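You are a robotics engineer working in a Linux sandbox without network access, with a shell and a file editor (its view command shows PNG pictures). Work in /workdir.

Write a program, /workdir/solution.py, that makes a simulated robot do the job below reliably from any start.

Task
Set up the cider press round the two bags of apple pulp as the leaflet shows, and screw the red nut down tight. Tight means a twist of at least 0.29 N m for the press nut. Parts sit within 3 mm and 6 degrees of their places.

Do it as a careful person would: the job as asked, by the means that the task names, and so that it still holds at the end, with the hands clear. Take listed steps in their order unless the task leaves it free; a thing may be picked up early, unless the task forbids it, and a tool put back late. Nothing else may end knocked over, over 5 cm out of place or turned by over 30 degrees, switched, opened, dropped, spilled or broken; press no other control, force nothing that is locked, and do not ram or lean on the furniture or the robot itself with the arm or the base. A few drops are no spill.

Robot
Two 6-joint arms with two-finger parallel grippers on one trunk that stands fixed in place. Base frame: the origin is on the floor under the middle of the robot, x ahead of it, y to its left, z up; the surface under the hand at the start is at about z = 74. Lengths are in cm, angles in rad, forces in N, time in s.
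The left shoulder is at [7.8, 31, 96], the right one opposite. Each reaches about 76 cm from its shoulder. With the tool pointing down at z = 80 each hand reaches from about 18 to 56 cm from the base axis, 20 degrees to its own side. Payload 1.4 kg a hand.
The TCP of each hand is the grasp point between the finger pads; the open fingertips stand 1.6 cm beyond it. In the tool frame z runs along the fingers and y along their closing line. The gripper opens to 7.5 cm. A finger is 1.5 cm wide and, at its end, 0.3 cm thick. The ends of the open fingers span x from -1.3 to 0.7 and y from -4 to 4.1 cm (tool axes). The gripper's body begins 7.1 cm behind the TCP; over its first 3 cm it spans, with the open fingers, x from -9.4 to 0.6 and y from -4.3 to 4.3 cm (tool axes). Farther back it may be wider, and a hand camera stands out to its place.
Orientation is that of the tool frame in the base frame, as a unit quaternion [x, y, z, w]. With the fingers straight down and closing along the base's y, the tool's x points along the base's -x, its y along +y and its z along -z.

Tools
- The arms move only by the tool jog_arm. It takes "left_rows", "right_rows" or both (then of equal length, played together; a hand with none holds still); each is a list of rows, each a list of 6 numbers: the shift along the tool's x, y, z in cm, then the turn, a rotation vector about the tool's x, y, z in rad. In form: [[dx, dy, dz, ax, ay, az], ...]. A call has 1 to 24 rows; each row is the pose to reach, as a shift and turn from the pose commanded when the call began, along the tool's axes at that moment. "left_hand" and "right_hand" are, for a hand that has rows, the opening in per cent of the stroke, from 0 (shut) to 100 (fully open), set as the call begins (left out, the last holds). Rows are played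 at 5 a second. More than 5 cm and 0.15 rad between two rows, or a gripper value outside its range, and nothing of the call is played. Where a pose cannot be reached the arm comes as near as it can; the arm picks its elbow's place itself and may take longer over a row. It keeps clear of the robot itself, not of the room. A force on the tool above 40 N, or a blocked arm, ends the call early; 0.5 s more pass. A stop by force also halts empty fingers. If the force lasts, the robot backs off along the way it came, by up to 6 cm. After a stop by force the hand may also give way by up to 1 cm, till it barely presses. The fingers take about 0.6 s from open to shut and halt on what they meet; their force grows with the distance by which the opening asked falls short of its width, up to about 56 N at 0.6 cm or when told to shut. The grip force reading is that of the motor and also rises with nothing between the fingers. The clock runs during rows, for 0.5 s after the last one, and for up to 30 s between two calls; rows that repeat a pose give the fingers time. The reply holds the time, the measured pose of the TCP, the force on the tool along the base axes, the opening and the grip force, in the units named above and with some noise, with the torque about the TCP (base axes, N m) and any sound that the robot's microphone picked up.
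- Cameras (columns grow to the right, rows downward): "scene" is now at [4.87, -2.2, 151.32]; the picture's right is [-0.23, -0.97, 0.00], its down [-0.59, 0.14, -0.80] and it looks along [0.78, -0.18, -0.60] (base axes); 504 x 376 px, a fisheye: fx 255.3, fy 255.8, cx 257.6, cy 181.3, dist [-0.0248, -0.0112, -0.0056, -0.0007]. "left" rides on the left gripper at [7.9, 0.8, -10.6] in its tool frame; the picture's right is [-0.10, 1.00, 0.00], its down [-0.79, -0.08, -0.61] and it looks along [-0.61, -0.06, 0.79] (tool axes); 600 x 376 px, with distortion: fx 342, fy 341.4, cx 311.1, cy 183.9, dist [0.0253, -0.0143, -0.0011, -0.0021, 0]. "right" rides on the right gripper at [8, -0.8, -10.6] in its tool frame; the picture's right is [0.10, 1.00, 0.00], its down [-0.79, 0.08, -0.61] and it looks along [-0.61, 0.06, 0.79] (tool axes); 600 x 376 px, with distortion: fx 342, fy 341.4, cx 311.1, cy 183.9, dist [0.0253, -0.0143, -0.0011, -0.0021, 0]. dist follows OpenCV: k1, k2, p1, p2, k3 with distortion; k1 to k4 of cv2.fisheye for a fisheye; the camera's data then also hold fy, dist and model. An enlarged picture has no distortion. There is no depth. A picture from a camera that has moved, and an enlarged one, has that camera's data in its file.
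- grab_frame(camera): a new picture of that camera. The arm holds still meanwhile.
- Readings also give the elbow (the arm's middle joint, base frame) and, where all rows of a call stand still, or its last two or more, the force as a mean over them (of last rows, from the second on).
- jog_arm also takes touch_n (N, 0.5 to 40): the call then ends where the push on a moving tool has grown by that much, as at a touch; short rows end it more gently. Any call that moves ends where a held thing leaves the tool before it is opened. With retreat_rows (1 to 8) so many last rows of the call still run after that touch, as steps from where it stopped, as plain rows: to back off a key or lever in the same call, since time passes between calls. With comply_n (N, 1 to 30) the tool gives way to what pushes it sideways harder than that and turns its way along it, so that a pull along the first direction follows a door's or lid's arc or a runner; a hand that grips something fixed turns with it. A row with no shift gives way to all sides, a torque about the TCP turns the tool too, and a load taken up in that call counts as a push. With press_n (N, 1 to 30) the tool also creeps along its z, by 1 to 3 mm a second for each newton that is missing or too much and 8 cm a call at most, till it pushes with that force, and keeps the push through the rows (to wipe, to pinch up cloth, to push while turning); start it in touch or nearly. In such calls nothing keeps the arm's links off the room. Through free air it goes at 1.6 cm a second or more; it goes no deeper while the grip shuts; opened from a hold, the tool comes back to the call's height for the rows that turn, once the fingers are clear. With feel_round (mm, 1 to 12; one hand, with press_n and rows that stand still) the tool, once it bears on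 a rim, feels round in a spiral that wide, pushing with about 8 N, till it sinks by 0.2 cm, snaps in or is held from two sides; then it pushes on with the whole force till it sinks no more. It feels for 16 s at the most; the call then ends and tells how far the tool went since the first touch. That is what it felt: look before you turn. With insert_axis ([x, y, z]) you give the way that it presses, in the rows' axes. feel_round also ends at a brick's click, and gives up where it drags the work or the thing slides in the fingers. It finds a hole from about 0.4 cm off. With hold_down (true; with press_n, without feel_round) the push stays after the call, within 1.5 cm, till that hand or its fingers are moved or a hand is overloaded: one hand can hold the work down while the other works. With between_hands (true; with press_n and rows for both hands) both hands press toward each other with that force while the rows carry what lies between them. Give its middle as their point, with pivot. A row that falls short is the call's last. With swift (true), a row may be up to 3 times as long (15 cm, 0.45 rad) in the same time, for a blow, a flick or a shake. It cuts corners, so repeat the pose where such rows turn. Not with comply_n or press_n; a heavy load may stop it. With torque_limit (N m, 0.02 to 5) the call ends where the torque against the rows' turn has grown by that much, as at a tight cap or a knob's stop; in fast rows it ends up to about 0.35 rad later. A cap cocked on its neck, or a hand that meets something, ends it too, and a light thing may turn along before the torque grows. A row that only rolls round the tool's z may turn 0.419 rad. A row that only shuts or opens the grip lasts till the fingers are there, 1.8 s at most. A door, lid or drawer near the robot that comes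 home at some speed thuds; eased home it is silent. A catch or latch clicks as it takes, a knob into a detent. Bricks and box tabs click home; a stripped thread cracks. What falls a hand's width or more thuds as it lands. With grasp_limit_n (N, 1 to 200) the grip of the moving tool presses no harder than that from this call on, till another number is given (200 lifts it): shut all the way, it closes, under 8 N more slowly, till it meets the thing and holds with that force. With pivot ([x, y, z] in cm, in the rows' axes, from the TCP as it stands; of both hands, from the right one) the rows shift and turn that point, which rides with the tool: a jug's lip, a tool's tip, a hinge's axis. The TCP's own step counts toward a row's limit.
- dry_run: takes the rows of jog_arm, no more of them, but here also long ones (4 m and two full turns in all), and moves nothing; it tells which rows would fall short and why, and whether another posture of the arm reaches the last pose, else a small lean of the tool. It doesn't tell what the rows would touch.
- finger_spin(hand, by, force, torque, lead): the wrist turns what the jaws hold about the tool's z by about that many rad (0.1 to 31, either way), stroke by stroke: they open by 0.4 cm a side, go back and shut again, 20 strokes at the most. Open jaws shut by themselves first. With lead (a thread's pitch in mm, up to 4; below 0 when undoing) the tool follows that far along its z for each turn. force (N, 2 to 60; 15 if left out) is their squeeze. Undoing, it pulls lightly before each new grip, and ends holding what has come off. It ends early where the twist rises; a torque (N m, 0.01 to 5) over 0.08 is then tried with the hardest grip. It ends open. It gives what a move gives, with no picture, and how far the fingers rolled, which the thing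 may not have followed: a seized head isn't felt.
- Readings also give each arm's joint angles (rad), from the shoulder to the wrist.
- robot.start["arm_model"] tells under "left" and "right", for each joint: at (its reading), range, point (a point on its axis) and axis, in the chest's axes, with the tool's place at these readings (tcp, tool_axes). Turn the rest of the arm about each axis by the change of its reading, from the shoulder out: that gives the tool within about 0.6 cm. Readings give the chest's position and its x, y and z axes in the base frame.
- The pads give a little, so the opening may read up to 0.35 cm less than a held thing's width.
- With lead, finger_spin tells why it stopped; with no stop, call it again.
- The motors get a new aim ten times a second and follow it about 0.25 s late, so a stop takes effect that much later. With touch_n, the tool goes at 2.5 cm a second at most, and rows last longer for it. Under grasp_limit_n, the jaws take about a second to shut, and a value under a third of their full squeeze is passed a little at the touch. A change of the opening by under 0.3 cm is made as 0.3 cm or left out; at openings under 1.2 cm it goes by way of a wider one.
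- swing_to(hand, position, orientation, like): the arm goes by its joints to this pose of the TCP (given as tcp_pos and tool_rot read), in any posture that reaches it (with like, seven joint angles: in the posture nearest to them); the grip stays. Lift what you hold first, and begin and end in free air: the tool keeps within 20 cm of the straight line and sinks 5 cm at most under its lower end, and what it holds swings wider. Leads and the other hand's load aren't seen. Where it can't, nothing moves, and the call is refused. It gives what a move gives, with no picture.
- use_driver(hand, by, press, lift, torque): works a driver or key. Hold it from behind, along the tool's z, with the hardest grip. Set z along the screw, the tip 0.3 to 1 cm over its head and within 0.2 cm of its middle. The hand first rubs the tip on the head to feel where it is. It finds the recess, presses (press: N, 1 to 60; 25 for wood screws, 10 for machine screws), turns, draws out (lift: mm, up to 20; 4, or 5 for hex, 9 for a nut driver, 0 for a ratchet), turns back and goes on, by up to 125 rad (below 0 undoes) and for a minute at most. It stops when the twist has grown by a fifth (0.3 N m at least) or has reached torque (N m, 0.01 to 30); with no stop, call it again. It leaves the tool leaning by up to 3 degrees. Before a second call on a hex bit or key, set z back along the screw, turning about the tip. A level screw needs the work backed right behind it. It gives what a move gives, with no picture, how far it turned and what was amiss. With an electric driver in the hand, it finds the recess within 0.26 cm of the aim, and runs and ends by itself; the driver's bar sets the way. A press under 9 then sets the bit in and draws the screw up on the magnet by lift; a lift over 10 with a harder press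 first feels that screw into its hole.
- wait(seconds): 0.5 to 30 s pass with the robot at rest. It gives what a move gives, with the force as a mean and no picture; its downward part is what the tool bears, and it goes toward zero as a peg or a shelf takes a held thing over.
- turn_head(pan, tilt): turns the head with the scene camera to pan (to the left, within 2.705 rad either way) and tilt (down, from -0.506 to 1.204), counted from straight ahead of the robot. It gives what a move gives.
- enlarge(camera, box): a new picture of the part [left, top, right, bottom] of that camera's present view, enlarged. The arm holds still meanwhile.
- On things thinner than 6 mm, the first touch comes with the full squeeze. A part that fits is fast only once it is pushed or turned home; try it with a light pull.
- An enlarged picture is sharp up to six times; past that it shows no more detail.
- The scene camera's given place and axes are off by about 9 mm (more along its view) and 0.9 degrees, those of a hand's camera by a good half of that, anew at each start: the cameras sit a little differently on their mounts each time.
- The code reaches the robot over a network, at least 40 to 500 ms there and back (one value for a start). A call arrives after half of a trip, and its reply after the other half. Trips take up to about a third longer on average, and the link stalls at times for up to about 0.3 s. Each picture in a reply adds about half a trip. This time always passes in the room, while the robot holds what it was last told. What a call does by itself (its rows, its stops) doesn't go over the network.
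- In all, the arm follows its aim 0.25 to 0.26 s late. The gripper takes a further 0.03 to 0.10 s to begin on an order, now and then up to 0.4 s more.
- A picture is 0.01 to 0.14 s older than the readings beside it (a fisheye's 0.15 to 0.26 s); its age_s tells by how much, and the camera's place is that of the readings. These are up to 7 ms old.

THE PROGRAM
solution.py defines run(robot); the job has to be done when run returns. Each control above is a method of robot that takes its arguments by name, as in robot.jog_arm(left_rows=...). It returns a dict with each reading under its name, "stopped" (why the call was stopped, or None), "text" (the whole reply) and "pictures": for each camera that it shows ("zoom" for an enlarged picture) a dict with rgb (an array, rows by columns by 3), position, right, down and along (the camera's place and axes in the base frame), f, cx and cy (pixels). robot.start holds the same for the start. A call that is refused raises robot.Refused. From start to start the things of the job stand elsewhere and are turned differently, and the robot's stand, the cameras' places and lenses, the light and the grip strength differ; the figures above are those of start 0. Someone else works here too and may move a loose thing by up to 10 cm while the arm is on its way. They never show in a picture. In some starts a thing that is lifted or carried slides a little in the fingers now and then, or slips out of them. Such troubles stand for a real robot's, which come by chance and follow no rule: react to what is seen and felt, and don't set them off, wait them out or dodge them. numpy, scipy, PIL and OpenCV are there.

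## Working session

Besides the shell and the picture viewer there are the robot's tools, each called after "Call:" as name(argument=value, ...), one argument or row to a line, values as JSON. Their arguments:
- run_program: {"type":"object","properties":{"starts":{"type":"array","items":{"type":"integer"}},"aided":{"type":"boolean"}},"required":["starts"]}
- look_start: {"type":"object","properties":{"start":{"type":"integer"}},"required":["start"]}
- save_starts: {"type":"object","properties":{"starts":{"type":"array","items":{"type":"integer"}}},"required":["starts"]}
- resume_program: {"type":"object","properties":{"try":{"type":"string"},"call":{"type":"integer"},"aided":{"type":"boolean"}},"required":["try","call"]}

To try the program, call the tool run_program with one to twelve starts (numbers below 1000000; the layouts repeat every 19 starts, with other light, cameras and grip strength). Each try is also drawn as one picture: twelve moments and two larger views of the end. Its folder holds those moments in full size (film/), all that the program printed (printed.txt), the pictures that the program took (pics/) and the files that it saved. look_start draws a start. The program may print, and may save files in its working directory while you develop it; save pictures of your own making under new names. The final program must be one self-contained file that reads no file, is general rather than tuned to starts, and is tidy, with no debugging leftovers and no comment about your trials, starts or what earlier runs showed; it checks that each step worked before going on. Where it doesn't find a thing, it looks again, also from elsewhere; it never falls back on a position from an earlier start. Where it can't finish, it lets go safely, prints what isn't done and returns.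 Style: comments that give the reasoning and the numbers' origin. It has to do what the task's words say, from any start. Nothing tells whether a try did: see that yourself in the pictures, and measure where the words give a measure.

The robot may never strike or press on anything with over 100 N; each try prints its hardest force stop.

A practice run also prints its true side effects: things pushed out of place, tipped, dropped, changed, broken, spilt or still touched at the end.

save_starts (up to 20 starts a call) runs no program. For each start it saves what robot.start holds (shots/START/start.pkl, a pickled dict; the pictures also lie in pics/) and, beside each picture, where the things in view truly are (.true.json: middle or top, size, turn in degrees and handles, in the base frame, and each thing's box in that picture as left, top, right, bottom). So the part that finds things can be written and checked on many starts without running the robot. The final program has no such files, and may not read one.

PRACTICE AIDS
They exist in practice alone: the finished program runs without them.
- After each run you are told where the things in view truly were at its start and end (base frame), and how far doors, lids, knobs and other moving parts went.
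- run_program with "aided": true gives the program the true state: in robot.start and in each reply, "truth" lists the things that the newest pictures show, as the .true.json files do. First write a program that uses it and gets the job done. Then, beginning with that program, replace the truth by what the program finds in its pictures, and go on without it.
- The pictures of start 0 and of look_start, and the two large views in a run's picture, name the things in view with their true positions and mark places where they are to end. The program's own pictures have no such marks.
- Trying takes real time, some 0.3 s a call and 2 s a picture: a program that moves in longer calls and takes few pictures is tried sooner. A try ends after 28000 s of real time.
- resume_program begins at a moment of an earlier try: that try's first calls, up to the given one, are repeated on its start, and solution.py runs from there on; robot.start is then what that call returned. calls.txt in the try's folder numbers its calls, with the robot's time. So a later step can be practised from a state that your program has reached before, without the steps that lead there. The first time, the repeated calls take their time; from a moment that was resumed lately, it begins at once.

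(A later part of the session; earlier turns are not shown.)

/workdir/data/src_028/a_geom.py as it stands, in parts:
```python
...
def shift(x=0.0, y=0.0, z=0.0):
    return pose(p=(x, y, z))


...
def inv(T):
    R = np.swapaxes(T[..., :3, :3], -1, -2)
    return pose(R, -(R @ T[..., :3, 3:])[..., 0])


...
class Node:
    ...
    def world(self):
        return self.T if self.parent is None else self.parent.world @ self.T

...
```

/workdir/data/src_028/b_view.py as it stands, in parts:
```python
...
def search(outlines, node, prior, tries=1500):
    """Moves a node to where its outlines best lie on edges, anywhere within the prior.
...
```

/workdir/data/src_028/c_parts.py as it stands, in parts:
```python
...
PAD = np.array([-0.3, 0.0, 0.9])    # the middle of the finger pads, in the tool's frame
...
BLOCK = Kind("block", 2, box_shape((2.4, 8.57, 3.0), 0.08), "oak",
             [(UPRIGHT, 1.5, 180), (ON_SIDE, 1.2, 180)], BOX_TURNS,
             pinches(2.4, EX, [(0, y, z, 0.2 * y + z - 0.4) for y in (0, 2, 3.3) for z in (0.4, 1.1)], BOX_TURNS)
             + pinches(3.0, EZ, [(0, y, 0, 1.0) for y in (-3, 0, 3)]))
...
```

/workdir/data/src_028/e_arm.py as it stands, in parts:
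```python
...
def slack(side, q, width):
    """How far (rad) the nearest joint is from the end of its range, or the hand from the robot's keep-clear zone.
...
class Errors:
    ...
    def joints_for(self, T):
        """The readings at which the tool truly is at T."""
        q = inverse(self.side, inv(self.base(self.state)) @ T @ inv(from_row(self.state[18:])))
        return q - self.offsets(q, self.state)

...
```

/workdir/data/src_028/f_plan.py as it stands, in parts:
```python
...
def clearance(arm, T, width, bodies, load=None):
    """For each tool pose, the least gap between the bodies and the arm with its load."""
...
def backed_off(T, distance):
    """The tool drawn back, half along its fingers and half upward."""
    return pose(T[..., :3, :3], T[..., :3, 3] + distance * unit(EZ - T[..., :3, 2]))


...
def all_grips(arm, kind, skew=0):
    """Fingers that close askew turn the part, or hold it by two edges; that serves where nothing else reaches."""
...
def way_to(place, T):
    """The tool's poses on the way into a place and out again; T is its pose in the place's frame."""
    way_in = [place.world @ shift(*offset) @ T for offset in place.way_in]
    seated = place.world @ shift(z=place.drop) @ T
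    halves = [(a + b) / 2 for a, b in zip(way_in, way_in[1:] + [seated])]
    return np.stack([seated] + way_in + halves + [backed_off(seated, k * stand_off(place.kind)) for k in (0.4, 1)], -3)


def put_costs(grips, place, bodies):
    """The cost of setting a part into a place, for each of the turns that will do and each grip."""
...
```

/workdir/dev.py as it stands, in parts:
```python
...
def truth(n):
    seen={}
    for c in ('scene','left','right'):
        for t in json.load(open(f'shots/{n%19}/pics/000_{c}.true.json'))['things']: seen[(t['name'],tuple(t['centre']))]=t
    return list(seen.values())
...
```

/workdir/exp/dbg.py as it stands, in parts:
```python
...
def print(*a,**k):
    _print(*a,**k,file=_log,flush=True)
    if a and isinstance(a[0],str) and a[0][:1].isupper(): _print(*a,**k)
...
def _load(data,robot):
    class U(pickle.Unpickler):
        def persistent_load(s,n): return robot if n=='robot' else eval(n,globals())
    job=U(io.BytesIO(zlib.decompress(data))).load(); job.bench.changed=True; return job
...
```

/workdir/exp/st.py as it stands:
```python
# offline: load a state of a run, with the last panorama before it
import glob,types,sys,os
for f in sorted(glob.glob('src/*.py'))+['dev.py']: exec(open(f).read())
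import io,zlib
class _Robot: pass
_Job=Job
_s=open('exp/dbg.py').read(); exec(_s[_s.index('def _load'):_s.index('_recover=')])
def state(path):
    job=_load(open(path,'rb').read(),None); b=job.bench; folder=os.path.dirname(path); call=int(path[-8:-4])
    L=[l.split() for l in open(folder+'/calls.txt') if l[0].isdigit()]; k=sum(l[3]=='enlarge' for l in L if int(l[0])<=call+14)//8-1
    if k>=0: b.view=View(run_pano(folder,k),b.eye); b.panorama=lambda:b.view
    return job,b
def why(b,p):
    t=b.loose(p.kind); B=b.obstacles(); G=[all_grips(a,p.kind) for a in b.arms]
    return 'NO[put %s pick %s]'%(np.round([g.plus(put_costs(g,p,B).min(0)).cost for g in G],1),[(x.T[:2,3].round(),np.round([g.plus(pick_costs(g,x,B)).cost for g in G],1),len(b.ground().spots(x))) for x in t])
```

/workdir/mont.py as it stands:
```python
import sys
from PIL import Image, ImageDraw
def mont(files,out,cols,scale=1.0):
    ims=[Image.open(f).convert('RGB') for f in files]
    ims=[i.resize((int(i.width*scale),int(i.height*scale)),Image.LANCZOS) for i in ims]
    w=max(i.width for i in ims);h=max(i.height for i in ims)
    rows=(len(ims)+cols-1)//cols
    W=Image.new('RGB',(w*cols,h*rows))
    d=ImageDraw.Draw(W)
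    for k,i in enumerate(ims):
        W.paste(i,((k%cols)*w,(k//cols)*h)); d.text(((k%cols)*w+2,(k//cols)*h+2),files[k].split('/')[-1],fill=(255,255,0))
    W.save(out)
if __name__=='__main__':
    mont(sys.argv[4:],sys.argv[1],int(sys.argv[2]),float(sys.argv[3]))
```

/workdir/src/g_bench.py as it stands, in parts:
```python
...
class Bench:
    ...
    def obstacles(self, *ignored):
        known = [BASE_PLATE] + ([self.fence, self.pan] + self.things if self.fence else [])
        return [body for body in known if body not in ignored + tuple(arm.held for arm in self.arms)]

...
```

View /tmp/m.png

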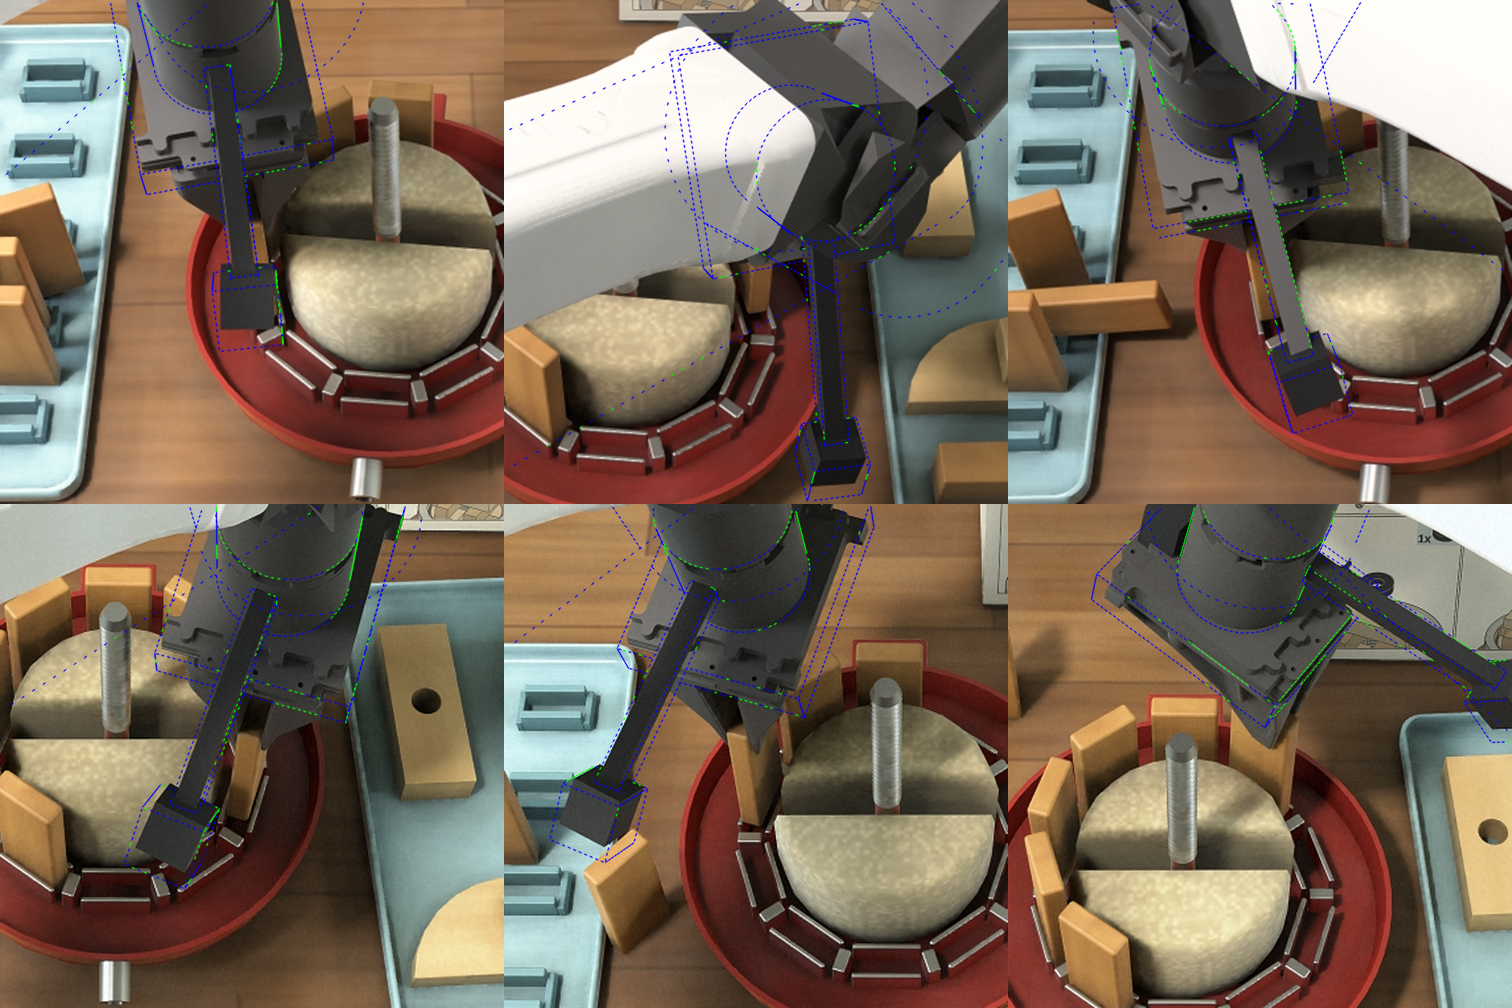

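```bash
cd /workdir && export OMP_NUM_THREADS=1 OPENBLAS_NUM_THREADS=1; awk '/== state .* fill block/{p=1} /== state .* fill drilled/{p=0} p' runs/028_start71/log.txt | grep -v "^     " | cut -c1-170 | head -48; Z=88 python3 exp/hist.py "press block" 028_start71 | cut -c1-90 | head -50; python3 - <<'E'
exec(open('exp/st.py').read())
for f in sorted(glob.glob('runs/02[58]_*')):
    s=sorted(glob.glob(f+'/state*.bin'))
    try: b=_load(open(s[-1],'rb').read(),None).bench; print(f[-2:],*[(inv(a.mount)@a.camera.T)[:3,3].round(1) for a in b.arms],end='; ')
    except Exception as e: print(f,e)
E
```

```text
== state 1014 fill block real 2945 cpu 271
plan block right 5.3 5.3 0 [ 25.36 -31.29  75.9 ] -> [39.99 -1.98 86.87] True
  L109 c1019 t1868 r 1.00 1.00 hand [ 0.01 -0.01 -0.02 -0.    0.01  0.  ] block [ 0.07 -0.13 -0.14  0.    0.01 -0.02] [0.13 0.16 0.16]
  L110 c1021 t1870 r 1.00 1.00 hand [ 0.03  0.01  0.   -0.02  0.01 -0.03] block [-0.01 -0.08 -0.01 -0.01  0.01 -0.23] [0.11 0.13 0.13]
   gripped 2.31 of 2.40 lean 12 [-0.06  0.   -0.08  0.    0.15  0.  ]
  L111 c1033 t1892 r 0.98 0.87 hand [-0.05 -0.04  0.    0.01 -0.    0.09] block [ 0.03  0.08  0.07  0.62 -0.02 -0.23] [0.02 0.09 0.05]
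  L112 c1037 t1897 r 0.96 0.88 hand [ 0.02 -0.01 -0.04 -0.09  0.02  0.04] block [-0.    0.02  0.01 -0.04 -0.02  0.01] [0.02 0.1  0.05]
   lower -> 0.39 (end 0.47 entry -inf) [-0.03  0.   -0.39 -0.02 -0.02 -0.02] [ 0.8 -0.2  0.9]
  L113 c1053 t1918 r 0.98 0.83 hand [ 0.06  0.06 -0.02 -0.09  0.06 -0.1 ] block [-0.01  0.03  0.01 -0.14 -0.    0.02] [0.02 0.12 0.05]
  L114 c1061 t1929 r 0.93 0.81 hand [-0.06 -0.05  0.04  0.05 -0.14  0.09] block [ 0.25  0.    0.07 -0.    0.12  2.27] [0.02 0.06 0.08]
   rests [-0.25 -0.    0.07  0.   -0.12  2.25]
  placed block 0.25 cm 2.3 deg
plan block right 12.4 12.4 0 [39.99 -1.72 86.94] -> [39.99 -1.97 86.87] True
  L115 c1077 t1963 r 0.96 0.81 hand [-0.02 -0.01 -0.01 -0.06  0.02 -0.03] block [-0.01  0.02  0.03  0.07 -0.09  0.17] [0.03 0.09 0.09]
  L116 c1079 t1967 r 0.91 0.78 hand [ 0.03  0.06 -0.    0.    0.08 -0.05] block [-0.   -0.    0.02  0.01 -0.09  0.06] [0.04 0.09 0.07]
   gripped 2.31 of 2.40 lean 12 [ 0.09 -0.    0.08  0.    0.14 -0.  ]
  L117 c1090 t1982 r 1.00 0.74 hand [ 0.08  0.1  -0.03 -0.08 -0.04 -0.06] block [-0.04  0.04 -0.06 -0.11 -0.01  0.46] [0.01 0.08 0.05]
  L118 c1099 t1994 r 0.94 0.81 hand [-0.08 -0.11  0.01  0.04 -0.03  0.17] block [-0.18 -0.27  0.08  0.05 -0.08 -1.78] [0.02 0.06 0.09]
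   rests [ 0.18  0.27  0.08 -0.05  0.08 -1.77]
  placed block 0.32 cm 1.8 deg
plan block right 6.4 6.4 0 [40.26 -2.16 86.95] -> [39.99 -1.98 86.87] True
  L119 c1104 t2005 r 0.94 0.79 hand [ 0.01 -0.    0.02 -0.02 -0.05 -0.01] block [-0.01  0.02  0.01  0.04 -0.04 -0.15] [0.03 0.09 0.1 ]
  L120 c1106 t2008 r 0.94 0.74 hand [ 0.02  0.08 -0.03 -0.09  0.05 -0.09] block [ 0.   -0.02 -0.01  0.06 -0.07  0.01] [0.04 0.1  0.08]
   gripped 2.31 of 2.40 lean 12 [ 0.09  0.    0.02 -0.    0.54 -0.  ]
  L121 c1115 t2020 r 1.00 0.73 hand [-0.08 -0.14  0.02 -0.02  0.02  0.1 ] block [-0.02 -0.06  0.09 -0.08 -0.02  0.21] [0.01 0.08 0.05]
  L122 c1124 t2032 r 0.91 0.72 hand [ 0.06  0.13 -0.03  0.07 -0.06  0.01] block [ 0.19  0.08  0.06 -0.06  0.07  1.16] [0.02 0.06 0.09]
   rests [-0.19 -0.08  0.06  0.06 -0.07  1.15]
  placed block 0.21 cm 1.2 deg
== state 1124 fill block real 3148 cpu 298
plan block right 5.6 5.6 0 [ 24.77 -20.29  75.9 ] -> [39.99  3.63 86.87] True
  L123 c1128 t2045 r 0.89 0.79 hand [ 0.04  0.01 -0.02  0.33 -0.17 -0.17] block [ 0.02  0.   -0.07 -0.05 -0.02 -0.49] [0.08 0.13 0.08]
  L124 c1130 t2048 r 0.84 0.80 hand [ 0.06 -0.04 -0.04  0.11 -0.08  0.11] block [ 0.02  0.06 -0.01 -0.11 -0.02 -0.01] [0.07 0.11 0.06]
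   gripped 2.31 of 2.40 lean 36 [ 0.02  0.   -0.07  0.   -0.28 -0.  ]
  L125 c1144 t2075 r 0.97 0.73 hand [ 0.04 -0.05 -0.02  0.11 -0.1   0.07] block [-0.01 -0.11  0.04 -0.43  0.08 -0.03] [0.04 0.08 0.03]
  L126 c1149 t2082 r 0.92 0.75 hand [ 0.1   0.09 -0.08 -0.06 -0.11  0.05] block [ 0.01 -0.05  0.02 -0.05  0.01  0.  ] [0.05 0.09 0.03]
   lower -> 0.39 (end 0.47 entry -inf) [ 0.09 -0.03 -0.39 -0.15  0.69  0.04] [-1.8 -3.   0.3]
  L127 c1164 t2100 r 0.97 0.79 hand [-0.02 -0.04  0.05  0.   -0.01  0.03] block [ 0.01  0.    0.   -0.   -0.13  0.04] [0.07 0.1  0.03]
  L128 c1173 t2112 r 0.85 0.72 hand [-0.02 -0.06  0.02  0.04 -0.05  0.02] block [-0.11  0.06  0.09  0.65 -0.08 -0.85] [0.03 0.11 0.05]
   rests [ 0.11 -0.06  0.09 -0.65  0.08 -0.84]
  placed block 0.12 cm 1.1 deg
== 028_start71
c1 PAN [39.0, 1.0, 83.8] -90.0
c1158 [block] press block (-2.70 0.10) z87.9 yaw0 tilt1
c1159 [block] press block (-2.80 0.10) z87.7 yaw0 tilt1
c1160 [block] press block (-2.80 0.10) z87.6 yaw0 tilt1
c1161 [block] press block (-2.80 0.10) z87.2 yaw0 tilt1
c1166 [block] press block (-2.80 0.10) z87.0 yaw0 tilt1
c1168 [block] press block (-3.00 0.10) z87.0 yaw0 tilt1
c1169 [block] press block (-3.00 0.10) z86.9 yaw-1 tilt0
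c1580 [en ()] press block (-2.90 0.10) z86.9 yaw-1 tilt0
c1698 [en ()] press block (2.60 -0.10) z86.9 yaw181 tilt0
40 [-0.5  0.2 -0.3] [ 0.3 -0.1 -0.2]; 42 [-0.1  0.5  0.3] [ 0.3  0.1 -0. ]; 44 [0.7 0.  1.7] [-0.6  0.2  0.3]; 46 [0.1 0.  0.4] [ 0.1 -0.3  0.6]; 47 [ 0.3 -0.   0.6] [-0.2  0.1  0.2]; 49 [-0.4 -0.2  1. ] [ 0.6  0.  -0.4]; 54 [ 0.4 -0.4 -0.7] [-0.2  0.1 -1.2]; 55 [-0.4  0.3 -0.1] [ 0.  -0.1  0.9]; 57 [0. 0. 0.] [0. 0. 0.]; 58 [-0.5  0.2 -0.6] [ 0.4 -0.1  2. ]; t6 [-0.4 -0.7  1.5] [0.3 0.1 0.8]; 60 [ 0.1  0.4 -0. ] [-0.1 -0.2  1.7]; 62 [ 0.3  0.8 -0.9] [ 0.3 -0.5  0.4]; 64 [ 0.4 -0.6  0.8] [ 0.1 -0.1  0.1]; 67 [ 0.3 -0.6  0.4] [ 0.1 -0.4  1. ]; 68 [-0.4 -0.1 -0.7] [-0.2 -0.1  0. ]; 70 [ 0.3 -0.1 -0.2] [-0.3 -0.1 -0.3]; 71 [-0.2 -0.2  0.3] [-0.1 -0.1  1.3]; 72 [-0.3  0.2  0.1] [ 0.   0.2 -0. ]; 75 [-0.   0.2  0.5] [-0.4 -0.2  0.8]; 
```

```bash
cd /workdir && python3 mont.py /tmp/m.png 1 0.85 runs/028_start71/L113.jpg runs/028_start71/L114.jpg; python3 - <<'E'
import json
for l in open('/workdir/runs/028_start71/truth.txt'):
    c,T=json.loads(l)
    if 1036<c<1066: print(c,[(t['name'][-5:],t['centre'],t['yaw'],t['tilt']) for t in T if t['centre'][2]>84 and 'hoop' not in t['name']])
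E
grep -a -A12 "L112" runs/028_start71/log.txt | cut -c1-150
```

```text
1037 [('board', [42.5, 1.0, 85.5], -90.0, 0)]
1038 [('board', [42.5, 1.0, 85.5], -90.0, 0)]
1039 [('board', [42.5, 1.0, 85.5], -90.0, 0)]
1040 [('board', [42.5, 1.0, 85.5], -90.0, 0)]
1041 [('board', [42.5, 1.0, 85.5], -90.0, 0)]
1042 [('board', [42.5, 1.0, 85.5], -90.0, 0)]
1043 [('board', [42.5, 1.0, 85.5], -90.0, 0)]
1044 [('board', [42.5, 1.0, 85.5], -90.0, 0)]
1045 [('board', [42.5, 1.0, 85.5], -90.0, 0)]
1046 [('board', [42.5, 1.0, 85.5], -90.0, 0)]
1047 [('board', [42.5, 1.0, 85.5], -90.0, 0)]
1048 [('board', [42.5, 1.0, 85.5], -90.0, 0)]
1049 [('board', [42.5, 1.0, 85.5], -90.0, 0)]
1050 [('board', [42.5, 1.0, 85.5], -90.0, 0)]
1051 [('board', [42.5, 1.0, 85.5], -90.0, 0)]
1052 [('board', [42.5, 1.0, 85.5], -90.0, 0)]
1053 [('board', [42.5, 1.0, 85.5], -90.0, 0)]
1054 [('board', [42.5, 1.0, 85.5], -90.0, 0)]
1055 [('board', [42.5, 1.0, 85.5], -90.0, 0)]
1056 [('board', [42.5, 1.0, 85.5], -90.0, 0)]
1057 [('board', [42.6, 1.4, 85.5], -89.0, 0)]
1058 [('board', [42.6, 1.4, 85.5], -89.0, 0)]
1059 [('board', [42.6, 1.4, 85.5], -89.0, 0)]
1060 [('board', [42.6, 1.4, 85.5], -89.0, 0)]
1061 [('board', [42.6, 1.4, 85.5], -89.0, 0)]
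1062 [('board', [42.6, 1.4, 85.5], -89.0, 0)]
1063 [('board', [42.6, 1.4, 85.5], -89.0, 0)]
1064 [('board', [42.6, 1.4, 85.5], -89.0, 0)]
1065 [('board', [42.6, 1.4, 85.5], -89.0, 0)]
  L112 c1037 t1897 r 0.96 0.88 hand [ 0.02 -0.01 -0.04 -0.09  0.02  0.04] block [-0.    0.02  0.01 -0.04 -0.02  0.01] [0.02 0.1  0.05]
     1.77 2.02 lag 0.25 [-0.01 -0.05] [ 0.4  0.6 -0.9] 
     1.52 1.77 lag 0.25 [ 0.04 -0.02] [ 0.3  0.2 -0.8] 
     1.27 1.64 lag 0.37 [-0.03 -0.04] [ 0.2  1.6 -0.3] 
     1.02 1.29 lag 0.26 [0.03 0.02] [ 0.7  0.2 -0.5] 
     0.77 1.11 lag 0.33 [ 0.1  -0.02] [-3.4 -3.  -1.6] 
     0.52 0.93 lag 0.40 [-0.05 -0.04] [-2.3 -1.7 -0.3] 
     0.27 0.66 lag 0.38 [-0.04  0.  ] [ 0.7  0.9 -0.1] 
     0.02 0.39 lag 0.36 [-0.03  0.  ] [ 0.8 -0.2  0.9] 
   lower -> 0.39 (end 0.47 entry -inf) [-0.03  0.   -0.39 -0.02 -0.02 -0.02] [ 0.8 -0.2  0.9]
  L113 c1053 t1918 r 0.98 0.83 hand [ 0.06  0.06 -0.02 -0.09  0.06 -0.1 ] block [-0.01  0.03  0.01 -0.14 -0.    0.02] [0.02 0.12 0.05]
  L114 c1061 t1929 r 0.93 0.81 hand [-0.06 -0.05  0.04  0.05 -0.14  0.09] block [ 0.25  0.    0.07 -0.    0.12  2.27] [0.02 0.06 0.08]
   rests [-0.25 -0.    0.07  0.   -0.12  2.25]
```

View /tmp/m.png

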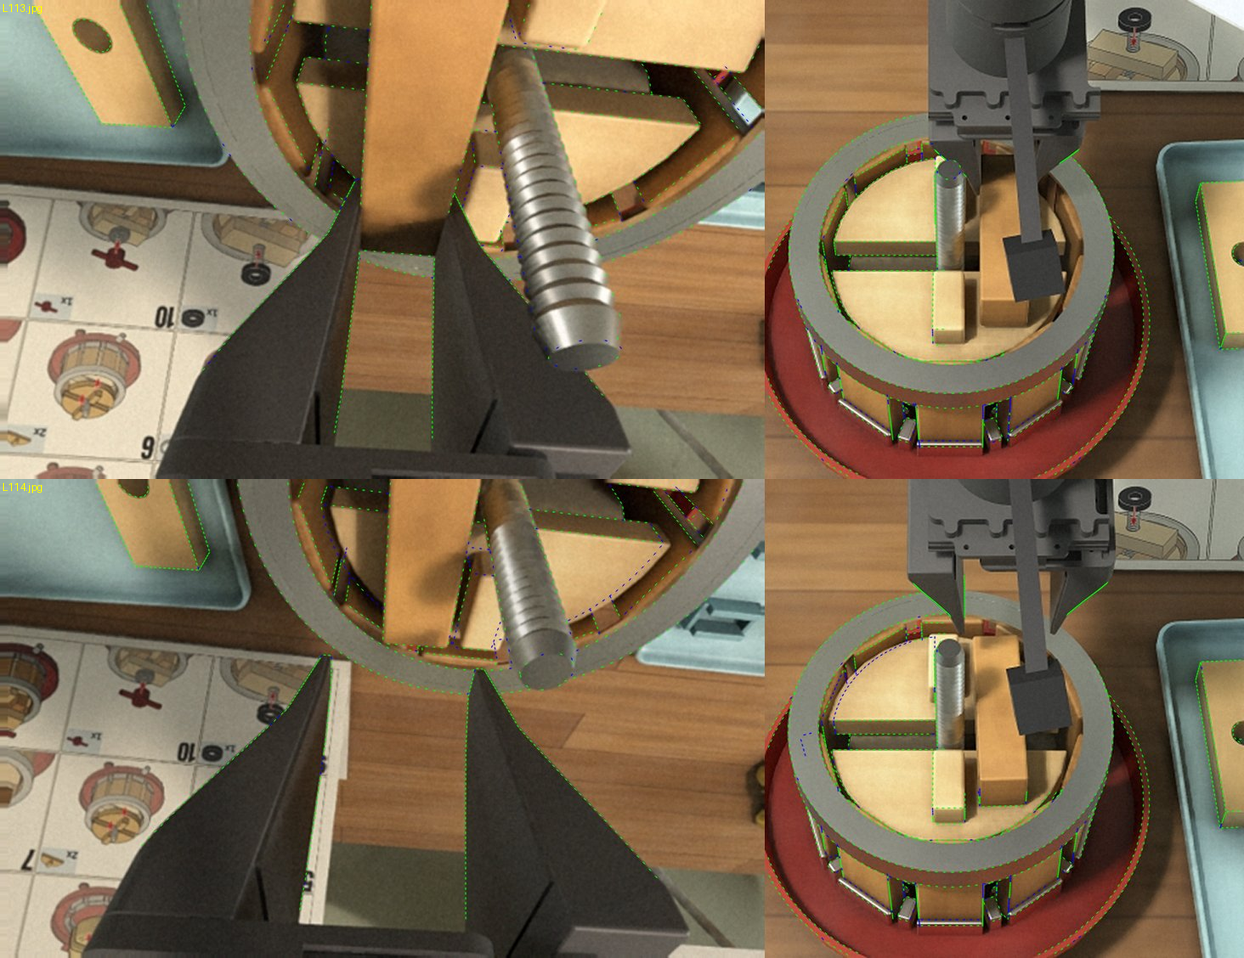

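```bash
cd /workdir && export OMP_NUM_THREADS=1 OPENBLAS_NUM_THREADS=1; python3 - <<'E'
exec(open('exp/st.py').read())
for n in (71,58,62):
  f='runs/028_start%d'%n
  c=int(__import__('re').search(r'== state (\d+) fill block',open(f+'/log.txt').read()).group(1))
  job=_load(open(f+'/state%04d.bin'%c,'rb').read(),None); b=job.bench
  boards=[p.thing for p in job.steps[4]]
  for place in job.steps[5]:
    for arm in b.arms:
        g=all_grips(arm,BLOCK); C=put_costs(g,place,b.obstacles()); seen=set(); out=[]
        for k in np.argsort((C+g.costs).ravel())[:60]:
            i,j=np.unravel_index(k,C.shape); T=place.turns[i]@g.T[j]; pad=(T@shift(*PAD))[:3,3].round(1); key=tuple(pad)
            if key in seen or not np.isfinite(C[i,j]): continue
            seen.add(key); W=way_to(place,T); w=g.widths[j]
            out.append('%.1f pad%s lean%.0f B%s P%.2f'%(C[i,j]+g.costs[j],pad[1:],np.degrees(np.arccos(-T[2,2])),np.array([clearance(arm,W[:1],w+o,boards).min() for o in (.7,1.3,1.9)]).round(2),clearance(arm,W,w+.7,[b.pan]).min()))
        print(n,arm.name[0],place.world[:2,3].round(),' | '.join(out[:3]))
E
```

```text
71 l [40. -2.] 3.6 pad[-3.3  0.4] lean36 B[ 0.04 -0.26 -0.43] P0.55 | 3.8 pad[-3.3  1.1] lean36 B[ 0.19 -0.02 -0.03] P0.74 | 4.3 pad[-2.   1.1] lean48 B[ 0.19 -0.06 -0.07] P0.73
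71 r [40. -2.] 3.6 pad[-3.3  0.4] lean36 B[ 0.04 -0.26 -0.43] P0.55 | 3.8 pad[-3.3  1.1] lean36 B[ 0.19 -0.02 -0.03] P0.74 | 4.1 pad[-2.   1.1] lean48 B[ 0.19 -0.06 -0.07] P0.73
71 l [40.  4.] 3.7 pad[3.3 0.4] lean36 B[ 0.   -0.3  -0.48] P0.55 | 3.9 pad[-3.3  0.4] lean0 B[ 0.13 -0.17 -0.39] P1.01 | 4.0 pad[3.3 1.1] lean36 B[ 0.15 -0.03 -0.03] P0.74
71 r [40.  4.] 3.7 pad[3.3 0.4] lean36 B[ 0.   -0.3  -0.48] P0.55 | 4.0 pad[3.3 1.1] lean36 B[ 0.15 -0.03 -0.03] P0.74 | 4.3 pad[2.  1.1] lean48 B[ 0.12 -0.08 -0.07] P0.73
58 l [47. -3.] 3.4 pad[-3.3  0.4] lean36 B[ 0.11 -0.19 -0.39] P0.55 | 3.7 pad[-3.3  1.1] lean36 B[ 0.24 -0.05 -0.09] P0.74 | 3.9 pad[-2.   1.1] lean48 B[ 0.24 -0.06 -0.16] P0.73
58 r [47. -3.] 3.4 pad[-3.3  0.4] lean36 B[ 0.11 -0.19 -0.39] P0.55 | 3.7 pad[-3.3  1.1] lean36 B[ 0.24 -0.05 -0.09] P0.74 | 3.9 pad[-2.   1.1] lean48 B[ 0.24 -0.06 -0.16] P0.73
58 l [46.  3.] 3.9 pad[3.3 0.4] lean36 B[-0.06 -0.36 -0.54] P0.55 | 4.2 pad[3.3 1.1] lean36 B[ 0.07 -0.09 -0.09] P0.74 | 4.5 pad[2.  1.1] lean48 B[ 0.05 -0.16 -0.16] P0.73
58 r [46.  3.] 3.9 pad[3.3 0.4] lean36 B[-0.06 -0.36 -0.54] P0.55 | 4.2 pad[3.3 1.1] lean36 B[ 0.07 -0.09 -0.09] P0.74 | 4.5 pad[2.  1.1] lean48 B[ 0.05 -0.16 -0.16] P0.73
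62 l [47. -7.] 3.4 pad[3.3 0.4] lean36 B[ 0.09 -0.21 -0.39] P0.55 | 3.7 pad[3.3 1.1] lean36 B[ 0.23 -0.01 -0.03] P0.74 | 3.9 pad[2.  0.4] lean48 B[ 0.   -0.22 -0.46] P0.52
62 r [47. -7.] 3.4 pad[3.3 0.4] lean36 B[ 0.09 -0.21 -0.39] P0.55 | 3.7 pad[3.3 1.1] lean36 B[ 0.23 -0.01 -0.03] P0.74 | 3.9 pad[2.  0.4] lean48 B[ 0.   -0.22 -0.46] P0.52
62 l [ 46. -12.] 4.2 pad[-2.   0.4] lean48 B[-0.09 -0.33 -0.46] P0.52 | 4.3 pad[-2.   1.1] lean48 B[ 0.1  -0.09 -0.09] P0.73 | 4.4 pad[-3.3  0.4] lean48 B[-0.08 -0.34 -0.51] P1.81
62 r [ 46. -12.] 3.8 pad[-3.3  0.4] lean36 B[-0.04 -0.33 -0.52] P0.55 | 4.0 pad[3.3 1.1] lean12 B[0.24 0.15 0.15] P-0.06 | 4.1 pad[-3.3  1.1] lean36 B[ 0.11 -0.02 -0.02] P0.74
```

```bash
cd /workdir && for f in runs/028_*; do echo "== $f"; grep -a -B1 -E "^(Trouble|Giving|Crash|Not done)" $f/log.txt | grep -v "^--" | cut -c1-175 | head -14; done
```

```text
== runs/028_start57
== runs/028_start58
  L20 c160 t413 r 0.54 0.92 hand [-0.04 -0.03 -0.1   0.15 -0.   -0.1 ] bag [ 0.05 -0.01 -0.02  0.01 -0.02 -0.22] [0.18 0.07 0.13]
Trouble: the bag isn't where it was seen
   turn 2.27 [-0.04  0.07 -0.37  0.02  0.01 -0.02] [ 0.5 -0.5 -0.7] [-0.58  0.04  0.02] None
Trouble: the right arm can't reach there
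   turn 2.44 [-0.13 -0.13 -0.33 -0.    0.01 -0.01] [-3.   0.1  0.6] [-0.19  0.04  0.05] None
Trouble: the left arm can't reach there
   turn 2.27 [-0.02  0.23 -0.42  0.01  0.   -0.01] [-2.5 -2.5 -0.4] [ 0.08 -0.19  0.05] None
Trouble: the right arm can't reach there
== runs/028_start6
  !! call 48 jog_arm ['stopped in row 6 (left hand): the held thing left the tool; the commanded pose is now the measured one']
Trouble: the left arm was stopped: stopped in row 6 (left hand): the held thing left the tool; the commanded pose is now the measured one
  !! call 1033 jog_arm ['stopped in row 7 (right hand): the held thing left the tool; the commanded pose is now the measured one']
Trouble: the right arm was stopped: stopped in row 7 (right hand): the held thing left the tool; the commanded pose is now the measured one
  L120 c1082 t2401 l 0.38 0.38 hand [-0.03  0.08 -0.04 -0.1  -0.04  0.  ] block [-0.25  0.07  0.03  0.    0.    0.25] [0.13 0.35 0.17]
Trouble: the block isn't where it was seen
  L129 c1124 t2562 l 0.37 0.51 hand [-0.02  0.11 -0.04 -0.11 -0.01 -0.  ] block [ 0.16 -0.14  0.01  0.01  0.    0.46] [0.1  0.27 0.16]
Trouble: the block isn't where it was seen
  L138 c1166 t2714 r 0.00 0.78 hand [-0.03 -0.09  0.01  0.07 -0.03  0.13]
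Trouble: no hand can bring a block to its place
  !! call 1348 jog_arm ['stopped in row 6 (right hand): the held thing left the tool; the commanded pose is now the measured one']
Trouble: the right arm was stopped: stopped in row 6 (right hand): the held thing left the tool; the commanded pose is now the measured one
   turn 2.44 [-0.2  -0.08 -0.35  0.    0.01  0.  ] [-2.9  1.9  0.3] [-0.02 -0.15  0.06] None
Trouble: the left arm can't reach there
== runs/028_start60
  L39 c327 t678 l 0.65 0.47 hand [-0.26  0.42 -0.3  -0.31  0.1  -0.04] stave [ 0.06 -0.01 -0.    0.03 -0.12 -0.02] [0.02 0.04 0.12]
Trouble: the things round the hand aren't where they were seen
  L41 c342 t710 l 0.68 0.48 hand [-0.25  0.52 -0.29 -0.38 -0.06 -0.17] stave [ 0.   -0.01 -0.04 -0.02 -0.14 -0.13] [0.02 0.06 0.17]
Trouble: the things round the hand aren't where they were seen
   lower -> 1.86 (end -0.10 entry 1.57) [-0.39 -0.03 -1.86  0.12  1.64 -0.05] [ 0.9 -1.2 11.7]
Trouble: the stave doesn't go down into its place
   lower -> 1.89 (end -0.10 entry 1.57) [-0.41  0.22 -1.89  0.13  1.92  0.48] [-0.3 -0.2 13.6]
Trouble: the stave doesn't go down into its place
   lower -> 0.56 (end -0.10 entry 1.57) [-0.04  0.03 -0.56 -0.24 -0.17  0.14] [ 1.  -0.7  3.8]
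Trouble: the stave doesn't go down into its place
== runs/028_start62
  L52 c467 t910 l 0.30 0.69 hand [ 0.03  0.01 -0.03  0.14  0.05  0.01] stave [-0.17 -0.64  0.29  0.04  0.01  2.85] [0.31 0.13 0.25]
Trouble: the stave isn't where it was seen
  L124 c1126 t2041 r 0.36 0.89 hand [ 0.03 -0.05  0.11  0.01  0.02 -0.12] drilled block [-0.05  1.03  0.86 -0.02 -0.05 -0.14] [0.22 0.1  0.14]
Trouble: the drilled block isn't where it was seen
== runs/028_start64
  L9 c41 t111 l 0.92 0.74 hand [ 0.04 -0.15 -0.03  0.09 -0.03 -0.01] bag [-0.27 -0.01  0.09  0.01 -0.01 -0.98] [0.14 0.07 0.09]
Trouble: the fingers didn't close on the bag
== runs/028_start67
== runs/028_start68
== runs/028_start70
== state 801 fill stave real 2465 cpu 225
Trouble: no hand can bring a stave to its place
  L85 c810 survey 20 things 2s pan [ 45.39 -14.97] -95.0 weak []
Trouble: no hand can bring a stave to its place
  L86 c818 survey 20 things 2s pan [ 45.39 -14.97] -94.9 weak []
Trouble: no hand can bring a stave to its place
  L87 c826 survey 20 things 2s pan [ 45.39 -14.97] -94.9 weak []
Trouble: no hand can bring a stave to its place
  L88 c834 survey 20 things 3s pan [ 45.39 -14.97] -94.9 weak []
Trouble: no hand can bring a stave to its place
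Giving up: no hand can bring a stave to its place
Not done: 1 x stave not in place; 1 x hoop not in place; 2 x half board not in place; 2 x block not in place; 1 x drilled block not in place; 1 x washer not in place; 1 x nut 
== runs/028_start71
== runs/028_start72
== state 690 fill stave real 2508 cpu 274
Trouble: a stave is missing
  L84 c704 t1706 l 0.39 0.39 hand [ 0.    0.03 -0.   -0.02  0.   -0.  ] stave [ 0.15  0.03 -0.02 -0.06 -1.34 -0.19] [0.15 0.29 0.43]
Trouble: the stave isn't where it was seen
  L124 c1053 t2378 r 1.00 0.85 hand [ 0.1  -0.01  0.05  0.06  0.13 -0.03] block [-0.    0.01  0.01 -1.24  0.09  0.01] [0.01 0.04 0.06]
Trouble: the right arm can't reach there
  L125 c1068 survey 20 things 2s pan [42.65 -7.29] 85.4 weak []
Trouble: a block is missing
  L126 c1076 survey 20 things 2s pan [42.65 -7.29] 85.4 weak []
Trouble: a block is missing
  L127 c1084 survey 20 things 2s pan [42.65 -7.29] 85.4 weak []
Trouble: a block is missing
  L128 c1092 survey 20 things 2s pan [42.65 -7.29] 85.4 weak []
Trouble: a block is missing
== runs/028_start75
  L7 c36 t98 l 0.18 0.23 hand [-0.29 -0.19  0.01  0.15 -0.29 -0.01] bag [-0.01  0.21 -0.06 -0.01 -0.   -0.27] [0.34 0.23 0.31]
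Trouble: the bag isn't where it was seen
```

```bash
cd /workdir && python3 mont.py /tmp/m.png 2 0.5 runs/028_start58/L020.jpg runs/028_start64/L009.jpg runs/028_start60/L039.jpg runs/028_start62/L052.jpg runs/028_start62/L124.jpg runs/028_start75/L007.jpg; grep -a -A8 "  L9 " runs/028_start64/log.txt | cut -c1-170; python3 - <<'E'
import json
for n,a,b,name in ((64,30,52,'bag'),(62,440,470,'stave')):
  last=None
  for l in open('/workdir/runs/028_start%d/truth.txt'%n):
    c,T=json.loads(l); v=[(t['centre'],t['yaw'],t['tilt']) for t in T if name in t['name']]
    if a<c<b and v!=last: print(c,[x for x in v if last is None or x not in last][:5]); last=v
E
grep -a -B3 -A4 "  L52 " runs/028_start62/log.txt | cut -c1-170;grep -a -B2 -A4 "  L124 " runs/028_start62/log.txt | cut -c1-170
```

```text
  L9 c41 t111 l 0.92 0.74 hand [ 0.04 -0.15 -0.03  0.09 -0.03 -0.01] bag [-0.27 -0.01  0.09  0.01 -0.01 -0.98] [0.14 0.07 0.09]
Trouble: the fingers didn't close on the bag
== recover 49
  L10 c59 survey 20 things 30s pan [ 47.44 -14.51] -87.2 weak [('bag', array([56., 23., 78.]), np.float64(0.53))]
plan bag left 5.6 0.9 0 [42.45 23.75 77.87] -> [32.97 -5.55 77.25] False
  L11 c62 t141 l 1.00 0.74 hand [-0.03 -0.07 -0.16  0.   -0.06 -0.16] bag [ 0.55 -0.05 -0.07 -0.11  0.02 -6.74] [0.12 0.09 0.09]
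  L12 c64 t145 l 0.98 0.79 hand [-0.01 -0.02 -0.04  0.05 -0.02 -0.05] bag [ 0.11  0.03 -0.06  0.32  0.3   0.07] [0.09 0.07 0.08]
   gripped 4.79 of 4.85 lean 12 [ 0.05  0.   -0.09  0.   -0.1   0.  ]
  L13 c75 t168 l 0.98 0.82 hand [ 0.11 -0.11 -0.03  0.17 -0.36 -0.06] bag [ 0.07  0.08  0.01  0.44 -0.23  0.22] [0.02 0.01 0.03]
31 [([55.0, 23.0, 77.6], 0.0, 0), ([42.0, 23.7, 77.6], 0.0, 0)]
47 [([42.3, 23.6, 77.7], -9.0, 0)]
48 [([42.3, 23.6, 77.6], -9.0, 0)]
441 [([42.9, -16.1, 81.8], 156.0, 0), ([47.3, -16.6, 81.8], 12.0, 0), ([39.6, -13.1, 83.8], -60.0, 1), ([46.9, 35.6, 75.9], 164.0, 74), ([67.6, 15.1, 78.9], 73.0, 0)]
442 [([39.6, -13.1, 83.6], -60.0, 0)]
443 [([39.6, -13.1, 83.5], -60.0, 0)]
444 [([39.6, -13.2, 83.3], -60.0, 0)]
445 [([39.7, -13.2, 83.1], -60.0, 0)]
448 [([39.6, -13.2, 83.1], -60.0, 0)]
449 [([39.6, -13.1, 81.8], -60.0, 1)]
452 [([39.6, -13.1, 81.8], -60.0, 0)]
453 [([39.6, -13.2, 81.8], -60.0, 0)]
  placed stave 0.09 cm 0.8 deg
== state 461 fill stave real 1846 cpu 219
plan stave left 1.4 1.4 0 [47.62 35.94 78.9 ] -> [39.15 -8.69 81.8 ] True
  L52 c467 t910 l 0.30 0.69 hand [ 0.03  0.01 -0.03  0.14  0.05  0.01] stave [-0.17 -0.64  0.29  0.04  0.01  2.85] [0.31 0.13 0.25]
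Trouble: the stave isn't where it was seen
== recover 467
  L53 c476 survey 20 things 15s pan [46.22 -9.49] 83.5 weak []
plan stave left 1.4 1.4 0 [50.54 13.93 78.9 ] -> [39.14 -8.68 81.8 ] True
== state 1122 fill drilled block real 3152 cpu 344
plan drilled block right 1.0 1.0 0 [ 60.44 -28.73  75.48] -> [46.22 -9.5  89.5 ] True
  L124 c1126 t2041 r 0.36 0.89 hand [ 0.03 -0.05  0.11  0.01  0.02 -0.12] drilled block [-0.05  1.03  0.86 -0.02 -0.05 -0.14] [0.22 0.1  0.14]
Trouble: the drilled block isn't where it was seen
== recover 1126
  L125 c1135 survey 20 things 8s pan [46.22 -9.5 ] 83.5 weak []
plan drilled block right 1.0 1.0 0 [ 53.43 -33.22  75.48] -> [46.22 -9.5  89.5 ] True
```

View /tmp/m.png

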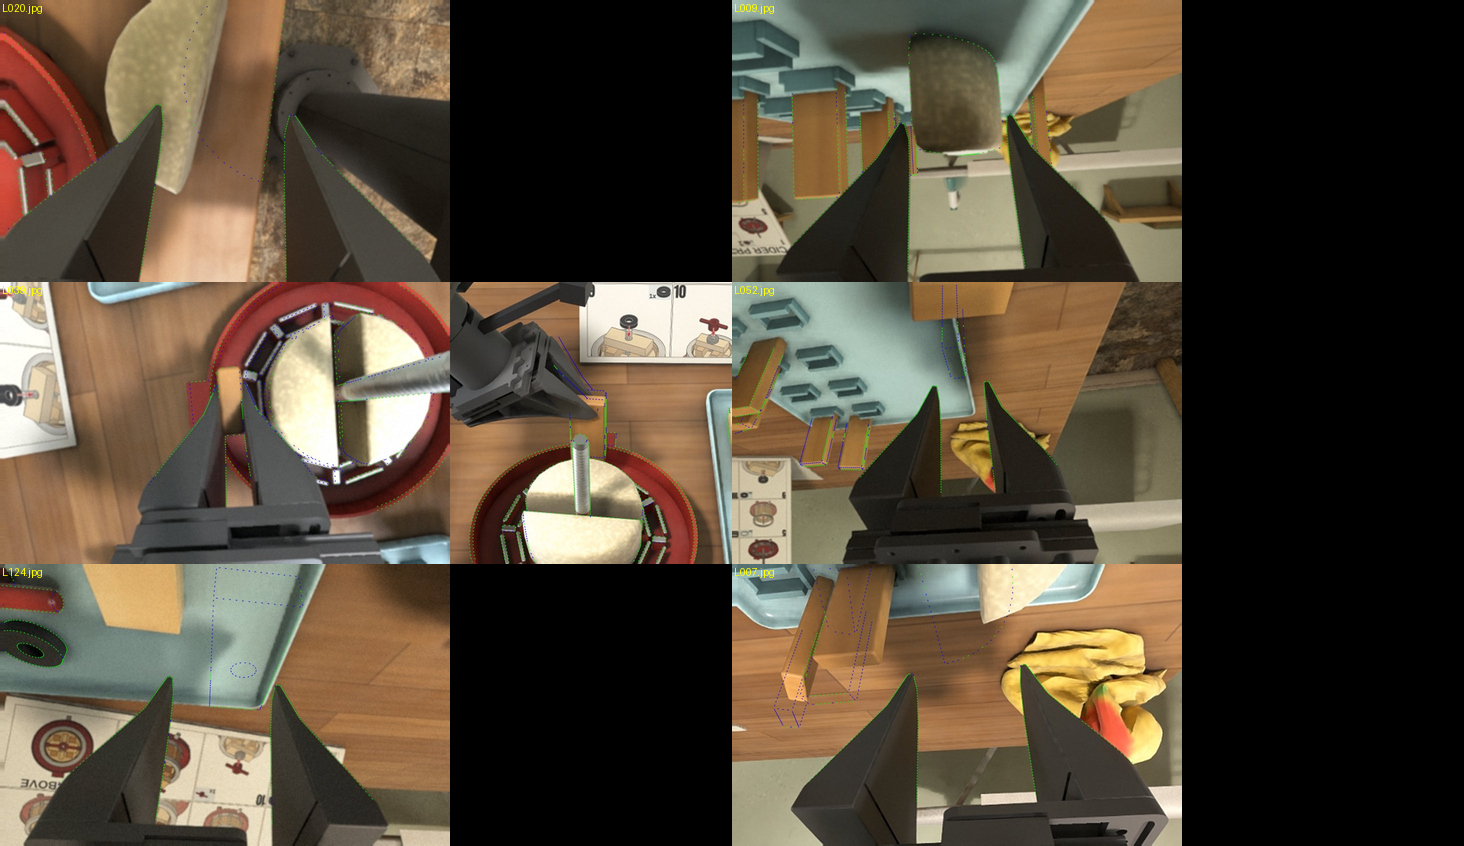

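```bash
cd /workdir && export OMP_NUM_THREADS=1 OPENBLAS_NUM_THREADS=1; python3 - <<'E'
exec(open('exp/st.py').read())
import re
for n in (58,6,72):
    f='runs/028_start%d'%n; log=open(f+'/log.txt').read()
    for m in re.finditer(r"the (\w+) arm can't reach there\n== recover (\d+)",log):
        job=_load(open(f+'/state%04d.bin'%int(m.group(2)),'rb').read(),None); b=job.bench; arm=b.arms[m.group(1)=='right']
        print(n,m.group(1),arm.width,arm.hand.T[:3,3],arm.hand.T[:3,2],'q',arm.q)
        for d in (0,1.5,3):
            q=arm.errors.joints_for(backed_off(arm.hand.T,d)); print('   ',d,q,slack(arm.side,q,arm.width).round(3))
E
```

```text
58 right 5.3 [45.358  0.675 96.097] [ 0.604 -0.441 -0.663] q [0.862 0.827 0.821 1.378 2.386 1.476]
    0 [0.862 0.827 0.821 1.378 2.386 1.476] 0.158
    1.5 [0.874 0.852 0.72  1.468 2.387 1.495] 0.068
    3 [0.887 0.895 0.584 1.576 2.388 1.514] -0.04
58 left 5.34 [46.921  1.958 95.947] [-0.293 -0.811 -0.507] q [ 0.377  0.854  0.87   1.36   0.544 -1.563]
    0 [ 0.377  0.854  0.87   1.361  0.544 -1.563] 0.175
    1.5 [ 0.362  0.878  0.775  1.46   0.543 -1.595] 0.076
    3 [ 0.346  0.916  0.652  1.572  0.543 -1.627] -0.036
58 right 5.23 [45.905  0.46  94.024] [ 0.738 -0.603 -0.302] q [0.956 0.996 0.802 1.533 2.801 1.81 ]
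    0 [0.956 0.996 0.802 1.533 2.801 1.81 ] 0.003
    1.5 [0.975 1.036 0.682 1.666 2.796 1.865] -0.13
    3 [0.993 1.102 0.51  1.823 2.791 1.918] -0.287
6 left 5.36 [43.141  5.423 95.581] [-0.309 -0.671 -0.674] q [ 0.359  0.714  1.044  1.445  0.711 -1.619]
    0 [ 0.359  0.714  1.044  1.445  0.711 -1.619] 0.091
    1.5 [ 0.345  0.729  0.965  1.525  0.712 -1.639] 0.011
    3 [ 0.331  0.751  0.872  1.611  0.714 -1.66 ] -0.075
72 right 3.12 [ 45.842 -10.297  90.329] [-0.095  0.016 -0.995] q [0.386 0.948 0.759 1.473 1.487 0.48 ]
    0 [0.386 0.948 0.759 1.474 1.487 0.48 ] 0.062
    1.5 [0.385 0.972 0.655 1.554 1.487 0.479] -0.018
    3 [0.384 1.018 0.505 1.657 1.487 0.478] -0.121
```

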